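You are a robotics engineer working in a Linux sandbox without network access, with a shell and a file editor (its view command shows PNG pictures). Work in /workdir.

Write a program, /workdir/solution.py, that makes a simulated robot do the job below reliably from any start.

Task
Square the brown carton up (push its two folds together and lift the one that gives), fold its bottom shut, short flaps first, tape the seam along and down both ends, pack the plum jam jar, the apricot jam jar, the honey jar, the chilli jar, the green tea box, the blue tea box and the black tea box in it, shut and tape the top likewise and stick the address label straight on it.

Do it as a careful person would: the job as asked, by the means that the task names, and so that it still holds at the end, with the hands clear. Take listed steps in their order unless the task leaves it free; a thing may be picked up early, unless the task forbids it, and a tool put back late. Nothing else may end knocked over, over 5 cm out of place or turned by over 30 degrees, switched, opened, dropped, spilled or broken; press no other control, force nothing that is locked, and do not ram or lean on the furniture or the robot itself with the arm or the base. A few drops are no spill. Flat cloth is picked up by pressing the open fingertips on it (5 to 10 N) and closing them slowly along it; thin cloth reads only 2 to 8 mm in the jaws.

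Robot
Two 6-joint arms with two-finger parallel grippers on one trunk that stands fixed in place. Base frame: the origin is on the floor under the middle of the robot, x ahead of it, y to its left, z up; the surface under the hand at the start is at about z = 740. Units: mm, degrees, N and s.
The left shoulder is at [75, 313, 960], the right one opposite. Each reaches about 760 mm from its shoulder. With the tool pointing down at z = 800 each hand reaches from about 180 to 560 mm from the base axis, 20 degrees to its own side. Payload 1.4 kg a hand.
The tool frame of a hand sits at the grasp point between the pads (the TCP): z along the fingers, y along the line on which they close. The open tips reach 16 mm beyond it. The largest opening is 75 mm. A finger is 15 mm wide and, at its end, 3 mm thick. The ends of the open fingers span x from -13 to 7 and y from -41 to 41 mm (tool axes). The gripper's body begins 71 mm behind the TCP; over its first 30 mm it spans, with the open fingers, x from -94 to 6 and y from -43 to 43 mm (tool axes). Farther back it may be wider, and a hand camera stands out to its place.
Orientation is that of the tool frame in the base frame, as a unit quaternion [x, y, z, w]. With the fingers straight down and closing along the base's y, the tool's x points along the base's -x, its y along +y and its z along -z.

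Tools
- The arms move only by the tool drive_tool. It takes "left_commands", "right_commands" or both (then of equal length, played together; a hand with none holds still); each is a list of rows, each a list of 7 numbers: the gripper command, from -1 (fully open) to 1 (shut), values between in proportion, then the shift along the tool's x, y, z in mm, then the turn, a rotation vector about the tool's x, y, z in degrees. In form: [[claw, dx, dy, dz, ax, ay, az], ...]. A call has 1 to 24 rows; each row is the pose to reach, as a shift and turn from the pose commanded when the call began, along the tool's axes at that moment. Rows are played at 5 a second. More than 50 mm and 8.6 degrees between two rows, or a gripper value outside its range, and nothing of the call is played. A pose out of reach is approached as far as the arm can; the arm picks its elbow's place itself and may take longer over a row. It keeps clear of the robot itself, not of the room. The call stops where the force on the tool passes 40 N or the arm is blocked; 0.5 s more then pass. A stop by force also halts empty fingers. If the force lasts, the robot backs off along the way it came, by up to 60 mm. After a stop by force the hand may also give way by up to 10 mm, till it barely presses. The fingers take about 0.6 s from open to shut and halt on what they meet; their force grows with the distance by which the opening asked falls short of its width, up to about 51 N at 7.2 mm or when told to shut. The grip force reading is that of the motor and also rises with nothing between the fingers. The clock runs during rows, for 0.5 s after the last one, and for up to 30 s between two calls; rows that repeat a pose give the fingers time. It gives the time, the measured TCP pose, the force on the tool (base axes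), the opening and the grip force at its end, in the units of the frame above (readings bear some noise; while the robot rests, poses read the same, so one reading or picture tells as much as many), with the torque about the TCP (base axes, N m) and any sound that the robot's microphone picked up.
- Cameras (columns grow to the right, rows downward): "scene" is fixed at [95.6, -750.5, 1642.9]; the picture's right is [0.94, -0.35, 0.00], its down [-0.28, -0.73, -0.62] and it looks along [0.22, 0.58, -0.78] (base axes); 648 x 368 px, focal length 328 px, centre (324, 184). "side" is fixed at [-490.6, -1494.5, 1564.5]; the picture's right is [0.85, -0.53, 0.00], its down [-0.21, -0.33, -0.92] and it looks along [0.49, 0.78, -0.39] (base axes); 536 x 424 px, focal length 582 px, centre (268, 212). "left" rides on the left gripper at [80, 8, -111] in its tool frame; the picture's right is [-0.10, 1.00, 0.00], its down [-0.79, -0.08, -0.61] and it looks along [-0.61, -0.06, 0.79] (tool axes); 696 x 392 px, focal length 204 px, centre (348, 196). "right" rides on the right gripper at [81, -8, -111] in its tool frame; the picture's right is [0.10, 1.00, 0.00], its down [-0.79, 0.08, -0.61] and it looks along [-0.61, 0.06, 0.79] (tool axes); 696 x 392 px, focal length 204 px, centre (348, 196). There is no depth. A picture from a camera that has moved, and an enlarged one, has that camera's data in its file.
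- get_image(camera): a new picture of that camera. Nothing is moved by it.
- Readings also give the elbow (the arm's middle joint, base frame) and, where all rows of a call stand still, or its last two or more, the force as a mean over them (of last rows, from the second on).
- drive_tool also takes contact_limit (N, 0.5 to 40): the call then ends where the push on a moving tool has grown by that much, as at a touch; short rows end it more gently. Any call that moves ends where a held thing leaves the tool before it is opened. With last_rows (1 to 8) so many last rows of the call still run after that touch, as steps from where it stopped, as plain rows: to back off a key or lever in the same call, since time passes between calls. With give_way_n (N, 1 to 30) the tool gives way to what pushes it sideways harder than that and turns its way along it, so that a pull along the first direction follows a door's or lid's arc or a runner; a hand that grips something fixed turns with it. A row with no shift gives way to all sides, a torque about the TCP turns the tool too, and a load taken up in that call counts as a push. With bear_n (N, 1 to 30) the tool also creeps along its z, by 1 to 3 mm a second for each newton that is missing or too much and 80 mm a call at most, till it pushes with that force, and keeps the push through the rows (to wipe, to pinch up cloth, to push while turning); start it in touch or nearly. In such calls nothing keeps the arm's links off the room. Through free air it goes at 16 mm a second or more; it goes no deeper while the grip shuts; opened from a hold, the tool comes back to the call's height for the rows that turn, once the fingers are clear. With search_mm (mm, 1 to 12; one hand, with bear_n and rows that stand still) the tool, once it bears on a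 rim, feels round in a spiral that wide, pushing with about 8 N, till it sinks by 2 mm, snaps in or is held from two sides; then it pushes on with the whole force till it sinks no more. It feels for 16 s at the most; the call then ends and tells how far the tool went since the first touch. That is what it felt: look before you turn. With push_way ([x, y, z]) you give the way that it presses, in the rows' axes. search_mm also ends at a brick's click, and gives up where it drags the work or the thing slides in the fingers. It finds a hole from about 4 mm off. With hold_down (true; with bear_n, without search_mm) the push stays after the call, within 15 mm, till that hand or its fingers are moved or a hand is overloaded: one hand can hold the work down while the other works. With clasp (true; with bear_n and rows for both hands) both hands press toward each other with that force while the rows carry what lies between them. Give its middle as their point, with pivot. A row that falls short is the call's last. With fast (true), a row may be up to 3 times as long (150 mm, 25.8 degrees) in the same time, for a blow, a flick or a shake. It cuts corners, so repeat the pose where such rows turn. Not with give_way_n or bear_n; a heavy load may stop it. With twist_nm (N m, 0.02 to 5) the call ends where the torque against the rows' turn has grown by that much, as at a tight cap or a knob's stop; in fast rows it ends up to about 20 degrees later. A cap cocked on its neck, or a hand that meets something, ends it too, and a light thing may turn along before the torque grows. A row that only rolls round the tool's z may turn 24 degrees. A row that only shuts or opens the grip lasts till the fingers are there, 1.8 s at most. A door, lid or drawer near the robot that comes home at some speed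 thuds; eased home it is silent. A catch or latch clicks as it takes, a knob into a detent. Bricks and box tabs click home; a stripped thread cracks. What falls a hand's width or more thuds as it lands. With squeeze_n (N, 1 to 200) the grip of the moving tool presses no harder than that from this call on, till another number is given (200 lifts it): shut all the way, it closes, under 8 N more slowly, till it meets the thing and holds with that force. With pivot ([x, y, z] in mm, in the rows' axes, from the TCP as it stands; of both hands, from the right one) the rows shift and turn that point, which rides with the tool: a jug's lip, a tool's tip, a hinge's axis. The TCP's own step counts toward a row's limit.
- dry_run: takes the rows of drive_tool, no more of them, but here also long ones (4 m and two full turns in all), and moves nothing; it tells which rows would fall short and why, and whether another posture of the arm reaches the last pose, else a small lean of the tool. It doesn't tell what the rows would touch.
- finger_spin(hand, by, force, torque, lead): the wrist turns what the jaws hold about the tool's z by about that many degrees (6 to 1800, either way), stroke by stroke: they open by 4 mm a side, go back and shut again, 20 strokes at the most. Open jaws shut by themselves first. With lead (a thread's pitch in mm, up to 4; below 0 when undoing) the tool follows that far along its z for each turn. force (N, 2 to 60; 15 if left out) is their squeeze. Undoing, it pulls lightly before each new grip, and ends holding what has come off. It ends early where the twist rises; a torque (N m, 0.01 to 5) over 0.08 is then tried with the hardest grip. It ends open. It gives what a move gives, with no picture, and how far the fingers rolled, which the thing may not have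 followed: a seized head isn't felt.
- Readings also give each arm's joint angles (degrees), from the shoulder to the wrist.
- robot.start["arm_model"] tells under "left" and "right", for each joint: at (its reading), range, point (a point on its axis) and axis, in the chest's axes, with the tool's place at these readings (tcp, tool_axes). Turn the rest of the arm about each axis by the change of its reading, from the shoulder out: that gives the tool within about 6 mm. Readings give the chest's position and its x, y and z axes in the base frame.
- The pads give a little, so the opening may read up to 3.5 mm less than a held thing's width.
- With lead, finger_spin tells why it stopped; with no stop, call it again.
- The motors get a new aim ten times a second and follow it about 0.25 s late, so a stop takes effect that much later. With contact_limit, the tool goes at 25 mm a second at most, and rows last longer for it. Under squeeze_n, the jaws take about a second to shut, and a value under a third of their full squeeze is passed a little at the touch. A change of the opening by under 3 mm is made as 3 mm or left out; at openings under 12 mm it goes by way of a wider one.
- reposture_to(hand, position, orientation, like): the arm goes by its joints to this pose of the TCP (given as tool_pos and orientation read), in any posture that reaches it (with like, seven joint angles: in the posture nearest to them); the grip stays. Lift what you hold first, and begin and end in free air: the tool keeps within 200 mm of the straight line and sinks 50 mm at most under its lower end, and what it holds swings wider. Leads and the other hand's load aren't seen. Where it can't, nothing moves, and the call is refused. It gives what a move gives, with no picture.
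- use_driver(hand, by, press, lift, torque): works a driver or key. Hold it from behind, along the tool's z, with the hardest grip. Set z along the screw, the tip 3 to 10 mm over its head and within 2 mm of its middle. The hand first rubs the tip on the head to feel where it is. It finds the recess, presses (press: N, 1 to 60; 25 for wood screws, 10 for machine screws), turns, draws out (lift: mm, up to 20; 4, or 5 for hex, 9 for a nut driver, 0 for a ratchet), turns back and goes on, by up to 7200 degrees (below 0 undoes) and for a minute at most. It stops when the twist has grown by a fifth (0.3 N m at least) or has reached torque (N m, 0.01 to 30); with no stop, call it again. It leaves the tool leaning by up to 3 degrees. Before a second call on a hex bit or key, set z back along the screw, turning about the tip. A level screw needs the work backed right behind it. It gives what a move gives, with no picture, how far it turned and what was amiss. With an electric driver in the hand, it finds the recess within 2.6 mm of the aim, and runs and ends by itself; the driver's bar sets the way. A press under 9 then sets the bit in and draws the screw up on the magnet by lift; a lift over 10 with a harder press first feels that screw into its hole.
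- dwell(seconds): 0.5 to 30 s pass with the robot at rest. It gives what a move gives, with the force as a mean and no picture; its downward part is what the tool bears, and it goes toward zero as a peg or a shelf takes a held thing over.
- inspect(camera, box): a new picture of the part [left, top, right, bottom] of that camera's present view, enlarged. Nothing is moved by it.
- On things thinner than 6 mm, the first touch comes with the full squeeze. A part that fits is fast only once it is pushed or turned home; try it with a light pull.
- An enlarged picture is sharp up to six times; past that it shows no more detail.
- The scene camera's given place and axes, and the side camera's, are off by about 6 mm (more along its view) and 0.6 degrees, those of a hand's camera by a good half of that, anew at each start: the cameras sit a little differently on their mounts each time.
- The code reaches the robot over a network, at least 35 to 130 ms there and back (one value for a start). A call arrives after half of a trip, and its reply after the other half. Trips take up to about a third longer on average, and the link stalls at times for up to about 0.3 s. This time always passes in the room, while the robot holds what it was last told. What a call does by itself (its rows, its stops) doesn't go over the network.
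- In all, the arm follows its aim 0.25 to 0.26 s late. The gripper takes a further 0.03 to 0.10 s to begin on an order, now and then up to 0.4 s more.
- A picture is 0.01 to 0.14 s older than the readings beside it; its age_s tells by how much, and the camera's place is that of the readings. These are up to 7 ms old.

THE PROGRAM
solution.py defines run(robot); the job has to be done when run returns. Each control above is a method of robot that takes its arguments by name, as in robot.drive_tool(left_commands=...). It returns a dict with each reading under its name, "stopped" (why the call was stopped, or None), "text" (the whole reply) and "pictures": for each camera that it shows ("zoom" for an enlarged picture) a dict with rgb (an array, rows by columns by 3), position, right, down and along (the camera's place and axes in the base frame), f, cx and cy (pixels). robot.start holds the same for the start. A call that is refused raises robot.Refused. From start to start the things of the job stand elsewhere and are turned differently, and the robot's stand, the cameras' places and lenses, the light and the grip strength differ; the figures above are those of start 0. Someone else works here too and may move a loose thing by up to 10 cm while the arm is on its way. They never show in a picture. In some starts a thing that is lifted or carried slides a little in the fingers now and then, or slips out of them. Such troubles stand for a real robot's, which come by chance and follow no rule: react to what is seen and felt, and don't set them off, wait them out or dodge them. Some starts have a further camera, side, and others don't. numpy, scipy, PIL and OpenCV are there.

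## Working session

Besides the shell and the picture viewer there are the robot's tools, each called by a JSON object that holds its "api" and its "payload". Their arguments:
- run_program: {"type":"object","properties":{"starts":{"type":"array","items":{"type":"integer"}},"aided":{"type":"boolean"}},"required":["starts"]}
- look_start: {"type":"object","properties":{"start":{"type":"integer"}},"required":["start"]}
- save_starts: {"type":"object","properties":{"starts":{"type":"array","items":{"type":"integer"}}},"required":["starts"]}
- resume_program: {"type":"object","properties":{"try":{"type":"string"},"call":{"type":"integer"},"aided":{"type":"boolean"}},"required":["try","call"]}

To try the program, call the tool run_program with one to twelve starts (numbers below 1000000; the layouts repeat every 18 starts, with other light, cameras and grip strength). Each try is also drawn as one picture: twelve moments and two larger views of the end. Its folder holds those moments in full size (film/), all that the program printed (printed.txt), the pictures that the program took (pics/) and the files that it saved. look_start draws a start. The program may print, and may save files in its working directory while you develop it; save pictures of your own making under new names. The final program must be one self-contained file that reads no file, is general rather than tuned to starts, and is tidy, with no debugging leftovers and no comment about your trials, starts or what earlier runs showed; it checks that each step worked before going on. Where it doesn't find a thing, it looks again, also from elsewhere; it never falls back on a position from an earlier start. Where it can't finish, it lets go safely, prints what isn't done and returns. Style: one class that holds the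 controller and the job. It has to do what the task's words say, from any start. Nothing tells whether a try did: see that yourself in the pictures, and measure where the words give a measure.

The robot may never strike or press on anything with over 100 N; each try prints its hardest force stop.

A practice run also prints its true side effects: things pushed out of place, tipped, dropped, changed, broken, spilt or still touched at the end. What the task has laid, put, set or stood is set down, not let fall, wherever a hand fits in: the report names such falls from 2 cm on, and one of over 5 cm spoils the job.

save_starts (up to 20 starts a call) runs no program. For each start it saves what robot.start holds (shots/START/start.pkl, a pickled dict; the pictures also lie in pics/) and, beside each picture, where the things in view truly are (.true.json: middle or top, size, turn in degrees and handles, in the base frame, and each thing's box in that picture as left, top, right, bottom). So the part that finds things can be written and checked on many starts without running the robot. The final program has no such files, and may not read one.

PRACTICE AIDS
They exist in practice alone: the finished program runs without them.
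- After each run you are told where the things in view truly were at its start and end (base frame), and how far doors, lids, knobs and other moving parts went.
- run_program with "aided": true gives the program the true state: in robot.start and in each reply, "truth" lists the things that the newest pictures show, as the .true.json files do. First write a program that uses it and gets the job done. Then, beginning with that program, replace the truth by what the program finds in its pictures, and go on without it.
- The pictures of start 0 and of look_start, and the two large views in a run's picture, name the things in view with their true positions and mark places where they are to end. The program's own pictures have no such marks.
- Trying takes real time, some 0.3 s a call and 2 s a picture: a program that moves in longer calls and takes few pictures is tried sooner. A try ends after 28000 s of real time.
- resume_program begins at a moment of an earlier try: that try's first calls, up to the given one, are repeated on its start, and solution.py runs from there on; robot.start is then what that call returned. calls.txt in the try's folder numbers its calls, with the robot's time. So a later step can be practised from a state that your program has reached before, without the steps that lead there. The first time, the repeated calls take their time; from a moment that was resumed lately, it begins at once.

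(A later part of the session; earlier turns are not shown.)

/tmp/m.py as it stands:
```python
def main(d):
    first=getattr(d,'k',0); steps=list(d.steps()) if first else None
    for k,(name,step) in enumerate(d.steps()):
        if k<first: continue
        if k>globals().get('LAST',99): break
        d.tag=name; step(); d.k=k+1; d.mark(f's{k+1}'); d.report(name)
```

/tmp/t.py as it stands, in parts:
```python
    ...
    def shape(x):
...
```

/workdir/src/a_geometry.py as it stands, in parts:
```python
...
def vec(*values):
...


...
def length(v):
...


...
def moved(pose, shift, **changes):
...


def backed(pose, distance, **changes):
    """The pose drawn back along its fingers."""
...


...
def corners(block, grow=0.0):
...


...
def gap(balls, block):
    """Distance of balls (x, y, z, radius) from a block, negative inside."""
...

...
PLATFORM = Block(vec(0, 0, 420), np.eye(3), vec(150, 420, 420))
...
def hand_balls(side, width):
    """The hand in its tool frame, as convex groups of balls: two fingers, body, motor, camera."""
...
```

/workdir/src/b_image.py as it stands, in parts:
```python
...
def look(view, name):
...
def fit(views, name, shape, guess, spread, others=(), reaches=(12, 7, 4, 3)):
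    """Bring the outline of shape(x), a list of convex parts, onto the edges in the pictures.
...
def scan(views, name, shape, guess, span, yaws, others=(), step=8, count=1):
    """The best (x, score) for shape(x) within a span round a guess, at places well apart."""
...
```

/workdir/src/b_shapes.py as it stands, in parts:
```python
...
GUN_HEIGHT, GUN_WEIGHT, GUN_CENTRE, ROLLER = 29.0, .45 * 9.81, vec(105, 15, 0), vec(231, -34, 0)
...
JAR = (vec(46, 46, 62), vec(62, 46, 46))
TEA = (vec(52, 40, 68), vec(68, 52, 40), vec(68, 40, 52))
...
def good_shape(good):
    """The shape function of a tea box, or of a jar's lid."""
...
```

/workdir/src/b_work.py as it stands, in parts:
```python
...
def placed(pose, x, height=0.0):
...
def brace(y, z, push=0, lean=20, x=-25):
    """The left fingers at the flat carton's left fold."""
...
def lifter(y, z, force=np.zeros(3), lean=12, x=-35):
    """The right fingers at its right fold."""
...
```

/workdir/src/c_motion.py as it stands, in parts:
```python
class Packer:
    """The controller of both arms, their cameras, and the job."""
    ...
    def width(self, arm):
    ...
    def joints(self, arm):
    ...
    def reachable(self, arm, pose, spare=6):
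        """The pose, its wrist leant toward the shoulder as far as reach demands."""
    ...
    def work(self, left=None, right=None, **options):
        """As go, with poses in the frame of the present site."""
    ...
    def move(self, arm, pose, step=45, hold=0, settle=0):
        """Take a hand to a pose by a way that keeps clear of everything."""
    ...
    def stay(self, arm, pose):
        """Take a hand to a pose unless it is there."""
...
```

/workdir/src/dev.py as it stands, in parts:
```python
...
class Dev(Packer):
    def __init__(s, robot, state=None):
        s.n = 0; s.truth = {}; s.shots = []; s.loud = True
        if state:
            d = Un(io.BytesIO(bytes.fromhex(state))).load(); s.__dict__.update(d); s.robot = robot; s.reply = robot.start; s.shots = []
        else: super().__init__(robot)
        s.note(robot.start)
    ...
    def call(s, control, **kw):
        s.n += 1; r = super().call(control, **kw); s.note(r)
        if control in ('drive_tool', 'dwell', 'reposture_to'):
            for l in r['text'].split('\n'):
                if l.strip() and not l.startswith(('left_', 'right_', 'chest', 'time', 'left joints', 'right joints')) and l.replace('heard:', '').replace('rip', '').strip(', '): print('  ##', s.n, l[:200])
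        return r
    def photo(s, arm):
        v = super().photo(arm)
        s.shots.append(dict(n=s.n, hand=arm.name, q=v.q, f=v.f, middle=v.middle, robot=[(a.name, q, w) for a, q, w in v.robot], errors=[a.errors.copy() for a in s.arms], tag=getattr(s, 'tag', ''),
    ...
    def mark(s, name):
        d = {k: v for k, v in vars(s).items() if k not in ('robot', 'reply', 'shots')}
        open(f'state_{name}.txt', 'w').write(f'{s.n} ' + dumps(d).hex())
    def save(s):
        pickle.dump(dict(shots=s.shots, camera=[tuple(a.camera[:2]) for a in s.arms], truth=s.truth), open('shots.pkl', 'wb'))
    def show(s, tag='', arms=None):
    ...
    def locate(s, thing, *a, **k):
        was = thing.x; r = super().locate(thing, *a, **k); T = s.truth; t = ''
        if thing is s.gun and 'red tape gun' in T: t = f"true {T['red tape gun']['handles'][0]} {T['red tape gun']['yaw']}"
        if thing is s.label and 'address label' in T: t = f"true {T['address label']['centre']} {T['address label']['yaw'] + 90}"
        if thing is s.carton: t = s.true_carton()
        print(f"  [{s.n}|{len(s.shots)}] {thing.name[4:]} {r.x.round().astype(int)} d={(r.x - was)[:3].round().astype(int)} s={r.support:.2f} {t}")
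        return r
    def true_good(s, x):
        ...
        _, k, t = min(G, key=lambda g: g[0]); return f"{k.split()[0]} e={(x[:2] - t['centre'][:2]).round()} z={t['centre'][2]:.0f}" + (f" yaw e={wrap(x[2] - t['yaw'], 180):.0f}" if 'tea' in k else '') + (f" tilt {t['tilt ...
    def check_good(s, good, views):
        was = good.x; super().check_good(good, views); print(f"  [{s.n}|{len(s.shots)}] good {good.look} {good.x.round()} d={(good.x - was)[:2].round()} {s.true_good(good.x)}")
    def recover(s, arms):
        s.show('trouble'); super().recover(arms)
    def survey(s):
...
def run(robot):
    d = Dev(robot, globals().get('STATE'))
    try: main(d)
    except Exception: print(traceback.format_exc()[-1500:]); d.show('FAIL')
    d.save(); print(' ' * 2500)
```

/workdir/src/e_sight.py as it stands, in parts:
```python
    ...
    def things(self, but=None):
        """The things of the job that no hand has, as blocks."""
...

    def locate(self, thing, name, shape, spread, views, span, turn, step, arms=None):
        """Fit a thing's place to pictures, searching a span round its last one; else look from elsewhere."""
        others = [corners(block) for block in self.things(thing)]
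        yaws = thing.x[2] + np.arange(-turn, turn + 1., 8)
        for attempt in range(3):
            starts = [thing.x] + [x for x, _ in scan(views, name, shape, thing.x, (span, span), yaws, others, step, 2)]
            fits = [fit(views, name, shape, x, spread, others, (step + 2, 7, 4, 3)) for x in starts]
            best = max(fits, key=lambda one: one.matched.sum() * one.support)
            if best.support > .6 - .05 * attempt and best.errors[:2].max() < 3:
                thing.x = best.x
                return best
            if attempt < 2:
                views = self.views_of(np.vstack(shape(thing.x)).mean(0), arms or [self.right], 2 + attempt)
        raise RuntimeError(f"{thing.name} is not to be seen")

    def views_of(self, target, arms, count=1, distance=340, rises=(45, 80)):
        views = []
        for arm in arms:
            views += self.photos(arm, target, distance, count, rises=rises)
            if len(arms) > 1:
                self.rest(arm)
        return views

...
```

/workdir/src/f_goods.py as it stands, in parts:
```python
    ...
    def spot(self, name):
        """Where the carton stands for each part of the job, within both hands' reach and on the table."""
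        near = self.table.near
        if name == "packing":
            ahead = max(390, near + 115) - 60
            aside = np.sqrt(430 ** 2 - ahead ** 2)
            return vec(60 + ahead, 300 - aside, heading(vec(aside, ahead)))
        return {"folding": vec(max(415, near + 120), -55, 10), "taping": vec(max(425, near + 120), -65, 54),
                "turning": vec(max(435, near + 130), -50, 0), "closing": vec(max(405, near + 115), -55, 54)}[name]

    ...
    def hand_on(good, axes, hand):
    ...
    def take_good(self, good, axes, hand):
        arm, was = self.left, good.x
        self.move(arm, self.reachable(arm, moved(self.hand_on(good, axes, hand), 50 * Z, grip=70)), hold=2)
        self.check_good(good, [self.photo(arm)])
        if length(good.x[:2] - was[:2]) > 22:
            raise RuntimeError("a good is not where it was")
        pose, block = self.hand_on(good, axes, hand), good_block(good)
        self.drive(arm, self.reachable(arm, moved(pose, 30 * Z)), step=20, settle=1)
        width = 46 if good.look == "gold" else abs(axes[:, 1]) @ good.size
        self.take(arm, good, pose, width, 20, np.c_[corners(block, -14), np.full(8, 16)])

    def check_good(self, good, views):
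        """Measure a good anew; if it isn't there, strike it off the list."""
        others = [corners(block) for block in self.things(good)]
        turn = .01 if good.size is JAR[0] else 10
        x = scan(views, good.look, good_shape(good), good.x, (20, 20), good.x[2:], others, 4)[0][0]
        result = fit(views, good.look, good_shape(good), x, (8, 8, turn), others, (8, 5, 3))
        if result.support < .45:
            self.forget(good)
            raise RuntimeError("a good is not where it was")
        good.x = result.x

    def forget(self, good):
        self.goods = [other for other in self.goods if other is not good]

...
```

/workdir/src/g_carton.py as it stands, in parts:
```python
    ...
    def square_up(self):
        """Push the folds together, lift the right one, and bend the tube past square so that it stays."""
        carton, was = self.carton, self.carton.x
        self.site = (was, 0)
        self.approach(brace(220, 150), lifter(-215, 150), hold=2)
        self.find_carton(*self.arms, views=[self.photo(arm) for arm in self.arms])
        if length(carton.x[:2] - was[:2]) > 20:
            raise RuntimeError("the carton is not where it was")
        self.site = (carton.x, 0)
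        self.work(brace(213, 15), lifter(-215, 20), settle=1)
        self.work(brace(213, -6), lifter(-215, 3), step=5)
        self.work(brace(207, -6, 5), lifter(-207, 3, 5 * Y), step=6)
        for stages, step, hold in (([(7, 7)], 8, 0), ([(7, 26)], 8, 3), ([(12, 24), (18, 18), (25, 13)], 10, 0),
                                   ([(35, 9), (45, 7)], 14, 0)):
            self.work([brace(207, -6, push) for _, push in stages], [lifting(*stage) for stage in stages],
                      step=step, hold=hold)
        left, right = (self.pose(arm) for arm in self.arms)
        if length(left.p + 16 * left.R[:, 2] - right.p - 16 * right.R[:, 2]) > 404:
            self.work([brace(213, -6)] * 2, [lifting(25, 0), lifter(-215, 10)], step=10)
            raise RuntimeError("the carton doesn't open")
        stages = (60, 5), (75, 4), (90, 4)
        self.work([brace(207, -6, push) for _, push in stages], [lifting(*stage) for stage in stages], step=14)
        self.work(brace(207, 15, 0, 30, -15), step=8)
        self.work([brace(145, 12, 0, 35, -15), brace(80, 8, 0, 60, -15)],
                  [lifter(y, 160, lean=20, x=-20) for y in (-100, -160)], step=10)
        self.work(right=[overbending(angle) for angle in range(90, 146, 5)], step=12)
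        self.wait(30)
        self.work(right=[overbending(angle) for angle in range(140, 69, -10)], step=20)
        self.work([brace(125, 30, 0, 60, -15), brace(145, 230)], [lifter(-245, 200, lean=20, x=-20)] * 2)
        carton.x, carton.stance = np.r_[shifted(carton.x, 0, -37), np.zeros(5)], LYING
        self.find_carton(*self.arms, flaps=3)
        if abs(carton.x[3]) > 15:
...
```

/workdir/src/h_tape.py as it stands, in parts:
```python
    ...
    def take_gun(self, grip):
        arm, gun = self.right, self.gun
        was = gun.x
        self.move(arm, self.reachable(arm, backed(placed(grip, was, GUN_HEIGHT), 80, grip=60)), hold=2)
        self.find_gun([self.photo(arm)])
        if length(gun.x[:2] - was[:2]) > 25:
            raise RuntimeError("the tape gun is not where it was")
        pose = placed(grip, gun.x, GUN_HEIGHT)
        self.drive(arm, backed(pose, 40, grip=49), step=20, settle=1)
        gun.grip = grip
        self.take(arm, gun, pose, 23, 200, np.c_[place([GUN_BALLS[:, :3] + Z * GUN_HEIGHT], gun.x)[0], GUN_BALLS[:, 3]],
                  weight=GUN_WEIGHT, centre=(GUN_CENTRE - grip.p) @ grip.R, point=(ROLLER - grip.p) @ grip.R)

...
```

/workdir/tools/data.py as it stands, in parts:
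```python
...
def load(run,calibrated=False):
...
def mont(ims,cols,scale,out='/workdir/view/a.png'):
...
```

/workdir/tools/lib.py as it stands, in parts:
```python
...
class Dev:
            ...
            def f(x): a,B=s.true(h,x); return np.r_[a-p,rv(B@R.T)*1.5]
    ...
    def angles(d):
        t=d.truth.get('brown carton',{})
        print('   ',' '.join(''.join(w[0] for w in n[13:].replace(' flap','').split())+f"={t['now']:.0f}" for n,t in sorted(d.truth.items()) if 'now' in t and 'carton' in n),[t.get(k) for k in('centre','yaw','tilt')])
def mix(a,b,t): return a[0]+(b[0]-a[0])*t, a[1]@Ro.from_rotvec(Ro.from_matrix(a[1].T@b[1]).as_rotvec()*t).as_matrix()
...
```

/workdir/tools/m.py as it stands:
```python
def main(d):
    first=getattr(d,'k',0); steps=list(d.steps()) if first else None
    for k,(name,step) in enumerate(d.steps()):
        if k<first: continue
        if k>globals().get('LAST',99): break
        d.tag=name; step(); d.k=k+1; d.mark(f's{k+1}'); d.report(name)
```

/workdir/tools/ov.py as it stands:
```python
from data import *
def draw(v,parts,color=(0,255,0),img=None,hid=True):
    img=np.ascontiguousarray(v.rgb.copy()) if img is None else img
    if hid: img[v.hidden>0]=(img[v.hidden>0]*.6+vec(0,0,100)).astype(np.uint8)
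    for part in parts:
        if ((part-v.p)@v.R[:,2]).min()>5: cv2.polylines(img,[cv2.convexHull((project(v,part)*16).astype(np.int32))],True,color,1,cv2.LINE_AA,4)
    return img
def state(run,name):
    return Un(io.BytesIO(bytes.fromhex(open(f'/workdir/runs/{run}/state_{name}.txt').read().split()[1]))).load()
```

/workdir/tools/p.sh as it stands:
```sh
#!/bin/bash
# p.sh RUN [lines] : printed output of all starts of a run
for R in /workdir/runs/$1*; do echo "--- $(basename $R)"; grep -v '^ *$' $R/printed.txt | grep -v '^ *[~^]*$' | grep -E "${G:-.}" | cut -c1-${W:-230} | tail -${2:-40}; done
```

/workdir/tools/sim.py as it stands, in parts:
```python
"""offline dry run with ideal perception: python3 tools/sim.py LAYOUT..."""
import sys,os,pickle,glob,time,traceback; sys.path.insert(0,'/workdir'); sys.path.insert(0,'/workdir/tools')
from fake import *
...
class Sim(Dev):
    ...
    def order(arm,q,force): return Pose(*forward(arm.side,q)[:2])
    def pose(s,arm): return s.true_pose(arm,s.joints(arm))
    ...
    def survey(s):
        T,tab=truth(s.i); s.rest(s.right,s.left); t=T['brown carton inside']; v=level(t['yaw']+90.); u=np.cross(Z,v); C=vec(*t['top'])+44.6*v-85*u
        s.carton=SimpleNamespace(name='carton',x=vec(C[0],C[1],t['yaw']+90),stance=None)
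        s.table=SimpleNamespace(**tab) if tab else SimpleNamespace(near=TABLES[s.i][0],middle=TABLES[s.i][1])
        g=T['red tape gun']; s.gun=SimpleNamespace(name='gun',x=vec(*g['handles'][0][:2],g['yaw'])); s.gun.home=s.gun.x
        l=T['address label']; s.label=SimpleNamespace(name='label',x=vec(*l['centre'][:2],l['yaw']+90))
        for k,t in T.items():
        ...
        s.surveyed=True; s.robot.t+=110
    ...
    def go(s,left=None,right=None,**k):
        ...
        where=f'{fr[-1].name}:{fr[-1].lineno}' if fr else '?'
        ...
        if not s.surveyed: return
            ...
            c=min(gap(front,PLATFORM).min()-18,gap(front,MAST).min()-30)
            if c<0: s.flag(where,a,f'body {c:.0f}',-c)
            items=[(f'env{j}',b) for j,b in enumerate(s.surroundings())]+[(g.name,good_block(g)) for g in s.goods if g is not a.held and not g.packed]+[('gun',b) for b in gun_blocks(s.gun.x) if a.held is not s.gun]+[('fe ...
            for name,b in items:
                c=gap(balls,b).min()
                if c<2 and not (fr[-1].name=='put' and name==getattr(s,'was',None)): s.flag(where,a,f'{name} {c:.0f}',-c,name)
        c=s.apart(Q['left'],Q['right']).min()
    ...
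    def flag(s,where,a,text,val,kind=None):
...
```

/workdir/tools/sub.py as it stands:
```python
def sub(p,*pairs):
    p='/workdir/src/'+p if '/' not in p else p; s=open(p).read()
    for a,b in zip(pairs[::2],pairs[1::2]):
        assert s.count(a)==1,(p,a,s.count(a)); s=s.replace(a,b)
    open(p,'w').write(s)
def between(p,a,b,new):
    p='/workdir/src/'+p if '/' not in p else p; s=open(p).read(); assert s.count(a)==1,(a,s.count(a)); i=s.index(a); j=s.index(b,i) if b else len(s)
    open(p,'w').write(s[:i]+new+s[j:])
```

```bash
cd /workdir; python3 - <<'E'
import sys; sys.path.insert(0,'/workdir/tools')
from sub import *
sub('dev.py',"'left joints', 'right joints')","'left joints', 'right joints', 'stops so far')")
sub('/workdir/tools/p.sh',"| grep -v '^ *[~^]*$'","| grep -v '^ *[~^]*$' | grep -v -e 'stops so far' -e '^  File' -e '^    '")
E
W=190 tools/p.sh 066_start38 60 | sed -n '7,24p'; W=190 tools/p.sh 066_start51 90 | sed -n '21,60p'; W=330 tools/p.sh 066_start39 | head -10
```

```text
== finding the things: n=77 t=153 shots=33
  [79|34] tape gun [ 384 -277    1] d=[4 2 1] s=0.83 true [383.0, -279.0, 769.0] 0.0
  [93|35] tape gun [ 377 -325 -110] d=[-3 -5  0] s=0.91 true [382.0, -321.0, 769.0] -112.0
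  [97|36] good black [538. 309.  93.] d=[2. 2.] black e=[-3.  4.] z=774 yaw e=4
  [112|37] good black [457. 557. 327.] d=[-3. -3.] black e=[-5.  5.] z=774 yaw e=0
  [114|38] good gold [456. 331.  -5.] d=[-2.  3.] chilli e=[-5.  4.] z=771
  [130|39] good gold [478. 385.  80.] d=[-2.  5.] chilli e=[-6.  4.] z=771
  [146|45] carton [464  38   1] d=[1 0 0] s=0.95 true [463.  35. 747.] yaw 0 wall 2 bb0 fb0 lb0 rb0 bt0 ft0 lt0 rt0
  ## 157 stopped in row 14 (left hand): the force on the tool passed its limit at 40 N (the readings are from after the stop); the commanded pose is now the measured one
Trying again: stopped in row 14 (left hand): the force on the tool passed its limit at 40 N (the readings are from after the stop); the commanded pose is now the measured one.
[157] trouble t=295 l p=[448.9 148.2 756. ] e=[0. 0. 0.] r=[0. 0. 0.] F=[ 0.8 -0.3 -1.1] w=0.0 q=[ 2 57 92 24 33  8]
[157] trouble t=295 r p=[ 450.9 -125.6  930. ] e=[0. 0. 0.] r=[0. 0. 0.] F=[-1.2 -2.1  1.1] w=0.0 q=[ 17  17 103  29  79  24]
Trying again: the carton is not to be seen.
[196] trouble t=372 l p=[ 293.4  319.9 1020.5] e=[-1.6 -0.1  0.5] r=[-0.3  0.2  0.3] F=[ 0.8 -0.2  0.3] w=0.0 q=[ -6  -8 102  74  87  -3]
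[196] trouble t=372 r p=[ 293.  -321.1 1020.3] e=[-2.  -1.1  0.3] r=[-0.2  0.3  0. ] F=[1.8 0.1 1.6] w=0.0 q=[ -5  -5 100  78  89  -6]
Trying again: the carton is not to be seen.
[236] trouble t=459 l p=[ 293.8  319.8 1019.1] e=[-1.2 -0.2 -0.9] r=[-0.1  0.4  0.4] F=[ 2.5 -0.3  0.4] w=0.0 q=[ -6  -8 102  74  87  -3]
[236] trouble t=459 r p=[ 294.8 -320.8 1021.1] e=[-0.2 -0.8  1.1] r=[ 0.2  0.1 -0.1] F=[2.1 0.4 0.7] w=0.0 q=[ -6  -5 100  78  88  -6]
  ## 238 heard: snap
  [257|50] carton [420 -48  57  -1  86  89  86  92] d=[ 2 -2  0] s=0.83 true [425. -49. 876.] yaw 57 wall 89 bb90 fb90 lb90 rb90 bt0 ft2 lt0 rt0
== taping the bottom: n=257 t=586 shots=50
  [271|52] carton [455 -49  90   0  -2  -1   3  -2] d=[7 1 0] s=0.88 true [461. -51. 864.] yaw 46 wall 89 bb90 fb90 lb90 rb90 bt0 ft1 lt0 rt0
  [286|54] carton [406 -49  91   0   0   0  -1  -1] d=[-9  1  1] s=0.82 true [414. -50. 792.] yaw -90 wall 89 bb90 fb90 lb90 rb90 bt0 ft1 lt0 rt0
== turning it upright: n=286 t=647 shots=54
  [302|56] carton [393  21  49   1   1   0   0  -1] d=[ 3 -3 -1] s=0.86 true [398.  22. 792.] yaw 49 wall 89 bb90 fb90 lb90 rb90 bt0 ft1 lt0 rt0
== sliding it to the goods: n=302 t=674 shots=56
  [305|57] good gold [331. 380.   5.] d=[-2.  2.] apricot e=[-9.  3.] z=771
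  [313|58] carton [391  22  49   1   2   0   1   2] d=[-1  1  0] s=0.89 true [398.  22. 792.] yaw 49 wall 89 bb90 fb90 lb90 rb90 bt0 ft1 lt0 rt0
  [326|59] good gold [335. 238.  -4.] d=[-3.  4.] plum e=[-8.  1.] z=771
  [333|60] carton [391  22  49   1   2   0   0   2] d=[0 0 0] s=0.90 true [398.  22. 792.] yaw 49 wall 89 bb90 fb90 lb90 rb90 bt0 ft1 lt0 rt0
  [345|61] good gold [421. 413. -11.] d=[-0.  1.] chilli e=[-8.  1.] z=771
  [353|62] carton [392  22  49   1   2   0   1   2] d=[0 0 0] s=0.88 true [398.  22. 792.] yaw 49 wall 89 bb90 fb90 lb90 rb90 bt0 ft1 lt0 rt0
  [365|63] good gold [466. 344.   2.] d=[-3.  2.] honey e=[-12.   2.] z=771
  [371|64] carton [391  22  49   1   2   0   0   2] d=[0 0 0] s=0.88 true [398.  22. 792.] yaw 49 wall 89 bb90 fb90 lb90 rb90 bt0 ft1 lt0 rt0
  [384|65] good green [533. 332.  80.] d=[1. 1.] green e=[-8.  1.] z=774 yaw e=0
  [392|66] carton [391  22  49   1   2  -1   1  -2] d=[0 0 0] s=0.87 true [398.  22. 792.] yaw 49 wall 89 bb90 fb90 lb90 rb90 bt0 ft1 lt0 rt0
  [404|67] good black [518. 442. 140.] d=[-2.  0.] black e=[-7.  4.] z=774 yaw e=1
Trying again: the left hand has missed a good.
[409] trouble t=865 l p=[525.5 440.4 828.4] e=[ 6.1 -0.8 18.6] r=[-0.3 -2.2 -0.4] F=[4.5 1.8 0.7] w=0.0 q=[-11  65  40  73  96 -48]
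[409] trouble t=865 r p=[ 314.3 -145.  1058.9] e=[3.8 4.2 2.3] r=[ 0.7 -1.   1. ] F=[-0.2  0.1 -0.7] w=0.0 q=[16 -1 93 69 60 -8]
  [415|68] good black [523. 445. 140.] d=[5. 3.] black e=[-5.  4.] z=774 yaw e=0
  [423|69] carton [392  21  49   1   2   0   1   2] d=[0 0 0] s=0.90 true [398.  22. 792.] yaw 49 wall 89 bb90 fb90 lb90 rb90 bt0 ft1 lt0 rt0
  [434|70] good blue [622. 297. 121.] d=[1. 4.] blue e=[-9.  3.] z=774 yaw e=-0
  [448|71] good blue [544. 299. 231.] d=[ 4. -1.] blue e=[-6.  3.] z=774 yaw e=2
  [450|72] good blue [545. 298. 230.] d=[ 1. -0.] blue e=[-5.  2.] z=774 yaw e=1
  [458|73] carton [392  21  49   1   2   0   1   2] d=[0 0 0] s=0.87 true [398.  22. 792.] yaw 49 wall 89 bb90 fb90 lb90 rb90 bt0 ft1 lt0 rt0
== packing: n=469 t=966 shots=73
  [485|75] carton [401 -46  55   1   0   1  -3   0] d=[-4  9  1] s=0.87 true [406. -46. 792.] yaw 55 wall 89 bb90 fb90 lb90 rb90 bt1 ft-1 lt0 rt0
== sliding it back: n=485 t=988 shots=75
  ## 509 left hand out of reach, approached as far as the arm can: row 22 (row 22: the arm would meet the robot's body; short by 10.0 mm and 2.0 degrees)
Traceback (most recent call last):
RuntimeError: left hand out of reach, approached as far as the arm can: row 22 (row 22: the arm would meet the robot's body; short by 10.0 mm and 2.0 degrees)
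[509] FAIL t=1062 l p=[339.4   1.7 858.2] e=[0. 0. 0.] r=[0. 0. 0.] F=[-1.   3.  18.9] w=45.1 q=[ 52  11 129  -7 102  15]
[509] FAIL t=1062 r p=[ 416.8 -101.6  859.7] e=[-6.2 -0.2 -2. ] r=[-0.5  1.   0.8] F=[-0.8 -0.2 17.4] w=74.9 q=[ 28  29  95  39  81 -30]
--- 066_start39
  [77|33] tape gun [ 404 -275  -10] d=[-46 170 -10] s=0.82 true [399.0, -276.0, 769.0] -10.0
  [77|33] label [ 504 -467    8] d=[ 54 -22   8] s=0.92 true [502.0, -470.0, 815.0] 8.0
  table {'near': np.float64(270.0), 'middle': np.float64(-45.0)} carton [467.1 -15.7  22.1] | plum e=[-3.  5.] z=771; chilli e=[-5.  3.] z=771; apricot e=[-3.  4.] z=771; honey e=[0. 3.] z=771; green e=[2. 5.] z=774 yaw e=-2; blue e=[-5.  5.] z=774 yaw e=1; black e=[-4.  7.] z=774 yaw e=2
   [ -0.3  -1.1   0.2  -2.7   2.5  -0.6 -12.7  -4.9   0.7   5.4   1.3  -1.9   0.1  -0.   -0. ]
   [-0.6 -1.2  0.3  1.4 -1.2 -3.2 10.7  4.5 -1.6 -5.1  1.1  0.9  0.2  0.3 -0.1]
== finding the things: n=77 t=159 shots=33
  [79|34] tape gun [ 405 -274   -9] d=[1 1 1] s=0.91 true [399.0, -276.0, 769.0] -10.0
  [93|35] tape gun [ 360 -326 -100] d=[ 0 -6  0] s=0.88 true [360.0, -323.0, 769.0] -102.0
Trying again: a good is not where it was.
```

```bash
cd /workdir; sed -n '150,160p' runs/066_start38/calls.txt | cut -c1-250; ls runs/066_start38/film; cat > /tmp/a.py <<'E'
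import sys; sys.path.insert(0,'/workdir/tools')
from ov import *
d,V=load('066_start39',True)
ims=[]
S=state('066_start39','s1')
for k in (35,):
    v=V[k]; g=[g for g in S['goods'] if abs(g.x[1]-30)<20][0]; print(g.x)
    r=fit([v],'gold',good_shape(g),g.x,(8,8,.01),(),(8,5,3)); print(r.x,r.support,r.seen,r.errors)
    ims.append(draw(v,good_shape(g)(g.x))); ims.append(np.dstack([look(v,'gold')]*3))
d,V=load('066_start51',True)
for k in (66,67):
    v=V[k]; t=v.s['truth']['black tea box']; g=SimpleNamespace(look='black',size=TEA[0],floor=0,x=vec(*t['centre'][:2],t['yaw'])-(7,-3,0)); print(t); ims.append(draw(v,good_shape(g)(g.x)))
mont(ims,2,.9)
E
python3 /tmp/a.py
```

```text
150 278.4 s drive_tool
151 279.5 s drive_tool
152 282.7 s drive_tool
153 285.1 s drive_tool
154 286.9 s drive_tool
155 289.9 s drive_tool
156 291.1 s drive_tool
157 294.7 s drive_tool
158 295.7 s drive_tool
159 297.0 s drive_tool
160 297.8 s reposture_to
00_0s.png
01_24s.png
02_50s.png
03_77s.png
04_102s.png
05_129s.png
06_180s.png
07_230s.png
08_290s.png
09_364s.png
10_453s.png
11_542s.png
[648.4  32.1   0.2]
[652.5  35.1   0.2] 0.7428571428571429 [30.] [0.9 0.5 0. ]
{'centre': [525.0, 438.0, 774.0], 'yaw': -41.0, 'tilt': 0}
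{'centre': [528.0, 441.0, 774.0], 'yaw': -40.0, 'tilt': 0}
```

View /workdir/view/a.png

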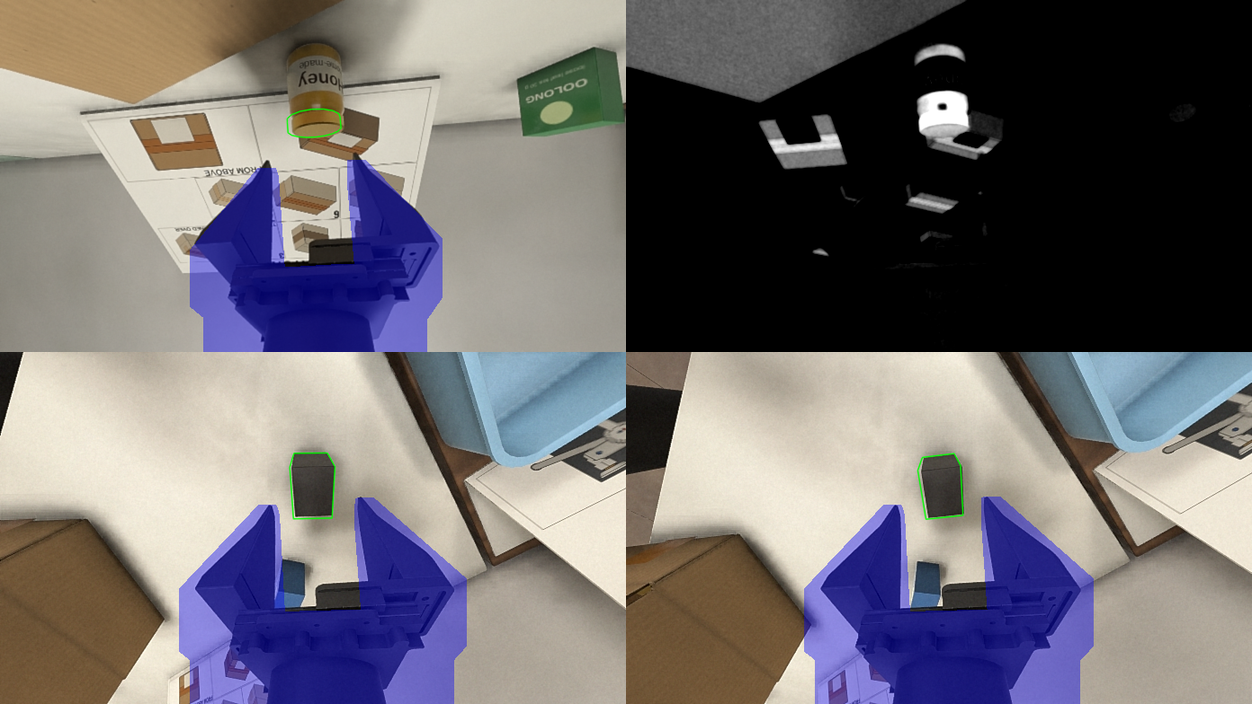

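View /workdir/runs/066_start38/film/08_290s.png

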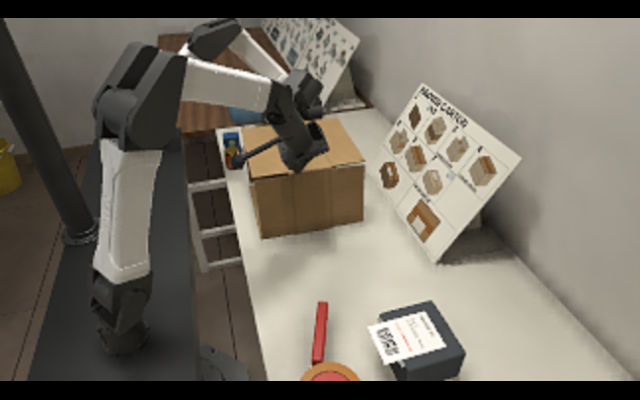

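```bash
cd /workdir
python3 - <<'E'
import sys; sys.path.insert(0,'/workdir/tools')
from sub import *
sub('dev.py','''        if control in ('drive_tool', 'dwell', 'reposture_to'):
''','''        if control in ('drive_tool', 'dwell', 'reposture_to'):
            fr = [f for f in traceback.extract_stack() if f.name not in ('go', 'work', 'drive', 'send', 'call', 'approach', 'roll', '<lambda>')]
            s.trace.append(dict(n=s.n, t=r['time'], where=f'{fr[-2].name}/{fr[-1].name}:{fr[-1].lineno}', moved=[a.name for a in s.arms if a.name + '_commands' in kw],
                                arms={a.name: dict(p=s.pose(a).p, R=s.pose(a).R, aim=tuple(a.aim), q=s.joints(a), F=r[a.name + '_wrist_force'], w=s.width(a), command=tuple(a.command)) for a in s.arms},
                                truth={t['name']: {a: t[a] for a in ('centre', 'yaw', 'tilt', 'now', 'handles') if a in t} for t in r.get('truth') or []}, site=s.site))
''','s.shots = []; s.loud = True','s.shots = []; s.trace = []','s.shots = []\n        else','s.shots = []; s.trace = []\n        else',
"('robot', 'reply', 'shots')","('robot', 'reply', 'shots', 'trace')",'pickle.dump(dict(shots=s.shots,','pickle.dump(dict(trace=s.trace, shots=s.shots,',"d.show('FAIL')","d.show('FAIL'); d.mark('fail')",
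'''        s.show('trouble'); super()''','''        s.show('trouble'); s.mark(f't{s.n}'); super()''')
sub('g_carton.py','''        self.work(brace(207, 15, 0, 30, -15), step=8)
        self.work([brace(145, 12, 0, 35, -15), brace(80, 8, 0, 60, -15)],''','''        self.work(brace(207, 24, 0, 30, -15), step=8)
        self.work([brace(145, 24, 0, 35, -15), brace(86, 18, 0, 60, -15)],''')
sub('/workdir/tools/sim.py','''            if c<0: s.flag(where,a,f'body {c:.0f}',-c)
''','''            if c<0: s.flag(where,a,f'body {c:.0f}',-c)
            cm=[Packer.order(a,qq,p.force) for qq,p in zip(q,P)]; cam=vec(*[np.r_[c.p+c.R@hand_balls(a.side,0)[-1][-1,:3],0] for c in cm]); c=gap(cam,PLATFORM).min()
            if c<62: s.flag(where,a,f'cam {c:.0f}',-c)
''',"if c<2 and not (","if c<2 and not (name=='feeder' and fr[-1].name=='take_label') and not (")
E
cat > tools/tr.py <<'E'
"""tr.py RUN n0 n1 [thing words]"""
import sys,pickle,glob,numpy as np
from scipy.spatial.transform import Rotation
np.set_printoptions(precision=0,suppress=True,linewidth=200)
D=pickle.load(open(glob.glob(f'/workdir/runs/{sys.argv[1]}*/shots.pkl')[0],'rb')); I=lambda v:str(np.round(v).astype(int).tolist()).replace(' ','')
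for e in D['trace']:
    if int(sys.argv[2])<=e['n']<=int(sys.argv[3]):
        o=f"{e['n']} {e['where'].split('/')[-1]}"
        for h in e['moved']:
            a=e['arms'][h]; o+=f" {h[0]}{I(a['p'])} e{I(a['p']-a['aim'][0])} r{np.linalg.norm(Rotation.from_matrix(a['R']@a['aim'][1].T).as_rotvec(degrees=True)):.0f} F{I(a['F'])} w{a['w']:.0f}"
        for w in sys.argv[4:]:
            if w=='q': o+=''.join(' q'+I(e['arms'][h]['q']) for h in e['moved'])
            for k,t in e['truth'].items():
                if w!='q' and (k.endswith(w) or k.startswith(w)) : o+=f" |{w[:9]} "+(f"{t['now']:.0f}" if 'flap' in k else I(t['centre'])+(f" {t['yaw']:.0f}/{t['tilt']}" if 'yaw' in t else f" {t['now']:.0f}"))
        print(o)
E
src/mk.sh tools/m.py; timeout 550 python3 tools/sim.py 2 | sed 's/crease_short_flaps:[0-9]* r miss[^;]*; //g; s/fold_bottom:[0-9]* l miss 3mm 5deg[^;]*//' | grep -v ': $'
```

```text
layout 2 {'near': 265, 'middle': 0} C [462.6  35.    0. ] G [ 383. -279.    0.] L [ 513. -405.    0.]
   gun [ 383. -279.    0.] -> [ 380. -360. -100.]
   aside black tea box [541. 305.  89.] -> [460. 560. 330.]
   aside chilli jar [461. 327. 172.] -> [480. 380.  80.]
   aside honey jar [637. 310. -25.] -> [540. 300.  80.]
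   aside green tea box [ 546.  477. -180.] -> [500. 480. 100.]
 9 folding the top t=980 cpu=1: shut_far_flap:1510 l cam 45
   gun [ 380. -360. -100.] -> [ 383. -279.    0.]
 total 1231 calls 445
```

```bash
cd /workdir; python3 - <<'E'
import sys; sys.path.insert(0,'/workdir/tools')
from sub import *
sub('f_goods.py','vec(max(405, near + 115), -55, 54)','vec(max(428, near + 115), -60, 54)')
between('f_goods.py','    def check_good(self','    def forget','''    def check_good(self, good, views):
        """Measure a good anew; if it isn't there, strike it off the list."""
        turn = .01 if good.size is JAR[0] else 10
        try:
            self.locate(good, good.look, good_shape(good), (8, 8, turn), views, 20, 0, 5, [self.left], 2)
        except RuntimeError:
            self.forget(good)
            raise

''')
between('e_sight.py','    def locate(self','    def views_of','''    def locate(self, thing, name, shape, spread, views, span, turn, step, arms=None, tries=3):
        """Fit a thing's place to pictures, searching a span round its last one; else look from elsewhere."""
        others = [corners(block) for block in self.things(thing)]
        yaws = thing.x[2] + np.arange(-turn, turn + 1., 8)
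        for attempt in range(tries):
            if attempt:
                views = self.views_of(np.vstack(shape(thing.x)).mean(0), arms or [self.right], 1 + attempt)
            starts = [thing.x] + [x for x, _ in scan(views, name, shape, thing.x, (span, span), yaws, others, step, 2)]
            fits = [fit(views, name, shape, x, spread, others, (step + 2, 7, 4, 3)) for x in starts]
            best = max(fits, key=lambda one: one.matched.sum() * one.support)
            if best.support > .6 - .07 * attempt and best.errors[:2].max() < 3:
                thing.x = best.x
                return best
        raise RuntimeError(f"{thing.name} is not to be seen")

''')
sub('f_goods.py','''        self.move(arm, self.reachable(arm, moved(self.hand_on(good, axes, hand), 50 * Z, grip=70)), hold=2)
        self.check_good(good, [self.photo(arm)])
        if length(good.x[:2] - was[:2]) > 22:
            raise RuntimeError("a good is not where it was")
''','''        hover = self.reachable(arm, moved(self.hand_on(good, axes, hand), 50 * Z, grip=70))
        self.move(arm, hover, hold=2)
        self.check_good(good, [self.photo(arm)])
        if length(good.x[:2] - was[:2]) > 22:
            raise RuntimeError("a good is not where it was")
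        self.stay(arm, hover)
''')
sub('h_tape.py','''        self.move(arm, self.reachable(arm, backed(placed(grip, was, GUN_HEIGHT), 80, grip=60)), hold=2)
''','''        hover = self.reachable(arm, backed(placed(grip, was, GUN_HEIGHT), 80, grip=60))
        self.move(arm, hover, hold=2)
''','''            raise RuntimeError("the tape gun is not where it was")
''','''            raise RuntimeError("the tape gun is not where it was")
        self.stay(arm, hover)
''')
sub('g_carton.py','''            raise RuntimeError("the carton is not where it was")
        self.site = (carton.x, 0)
''','''            raise RuntimeError("the carton is not where it was")
        self.site = (carton.x, 0)
        self.stay(self.right, placed(lifter(-215, 150), *self.site))
        self.stay(self.left, placed(brace(220, 150), *self.site))
''')
sub('dev.py','''        print(f"  [{s.n}|{len(s.shots)}] {thing.name[4:]}''','''        if hasattr(thing, 'look'): t = s.true_good(r.x)
        print(f"  [{s.n}|{len(s.shots)}] {getattr(thing, 'look', thing.name[4:])}''')
between('dev.py','    def check_good','    def recover','')
sub('/workdir/tools/sim.py',"        g=T['red","        if os.environ.get('NEAR'): s.table.near=int(os.environ['NEAR'])\n        g=T['red")
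E
src/mk.sh tools/m.py; cat > tools/s.sh <<'E'
#!/bin/bash
cd /workdir; timeout 570 python3 tools/sim.py "$@" | sed 's/crease_short_flaps:[0-9]* r miss [34]mm[^;]*; //g; s/fold_bottom:[0-9]* l miss 3mm 5deg[^;]*//' | grep -v ': $' | grep -v "${H:-zzz}"
E
chmod +x tools/s.sh; H='^   ' tools/s.sh 2; NEAR=315 H='^   ' tools/s.sh 2
```

```text
layout 2 {'near': 265, 'middle': 0} C [462.6  35.    0. ] G [ 383. -279.    0.] L [ 513. -405.    0.]
 9 folding the top t=981 cpu=1: shut_far_flap:1512 l cam 62
 total 1232 calls 445
layout 2 {'near': 315, 'middle': 0} C [462.6  35.    0. ] G [ 383. -279.    0.] L [ 513. -405.    0.]
 3 folding the bottom t=444 cpu=2: fold_bottom:1539 l miss 2mm 4deg q=[ 39  -7 160 -53  77  60]
 total 1242 calls 448
```

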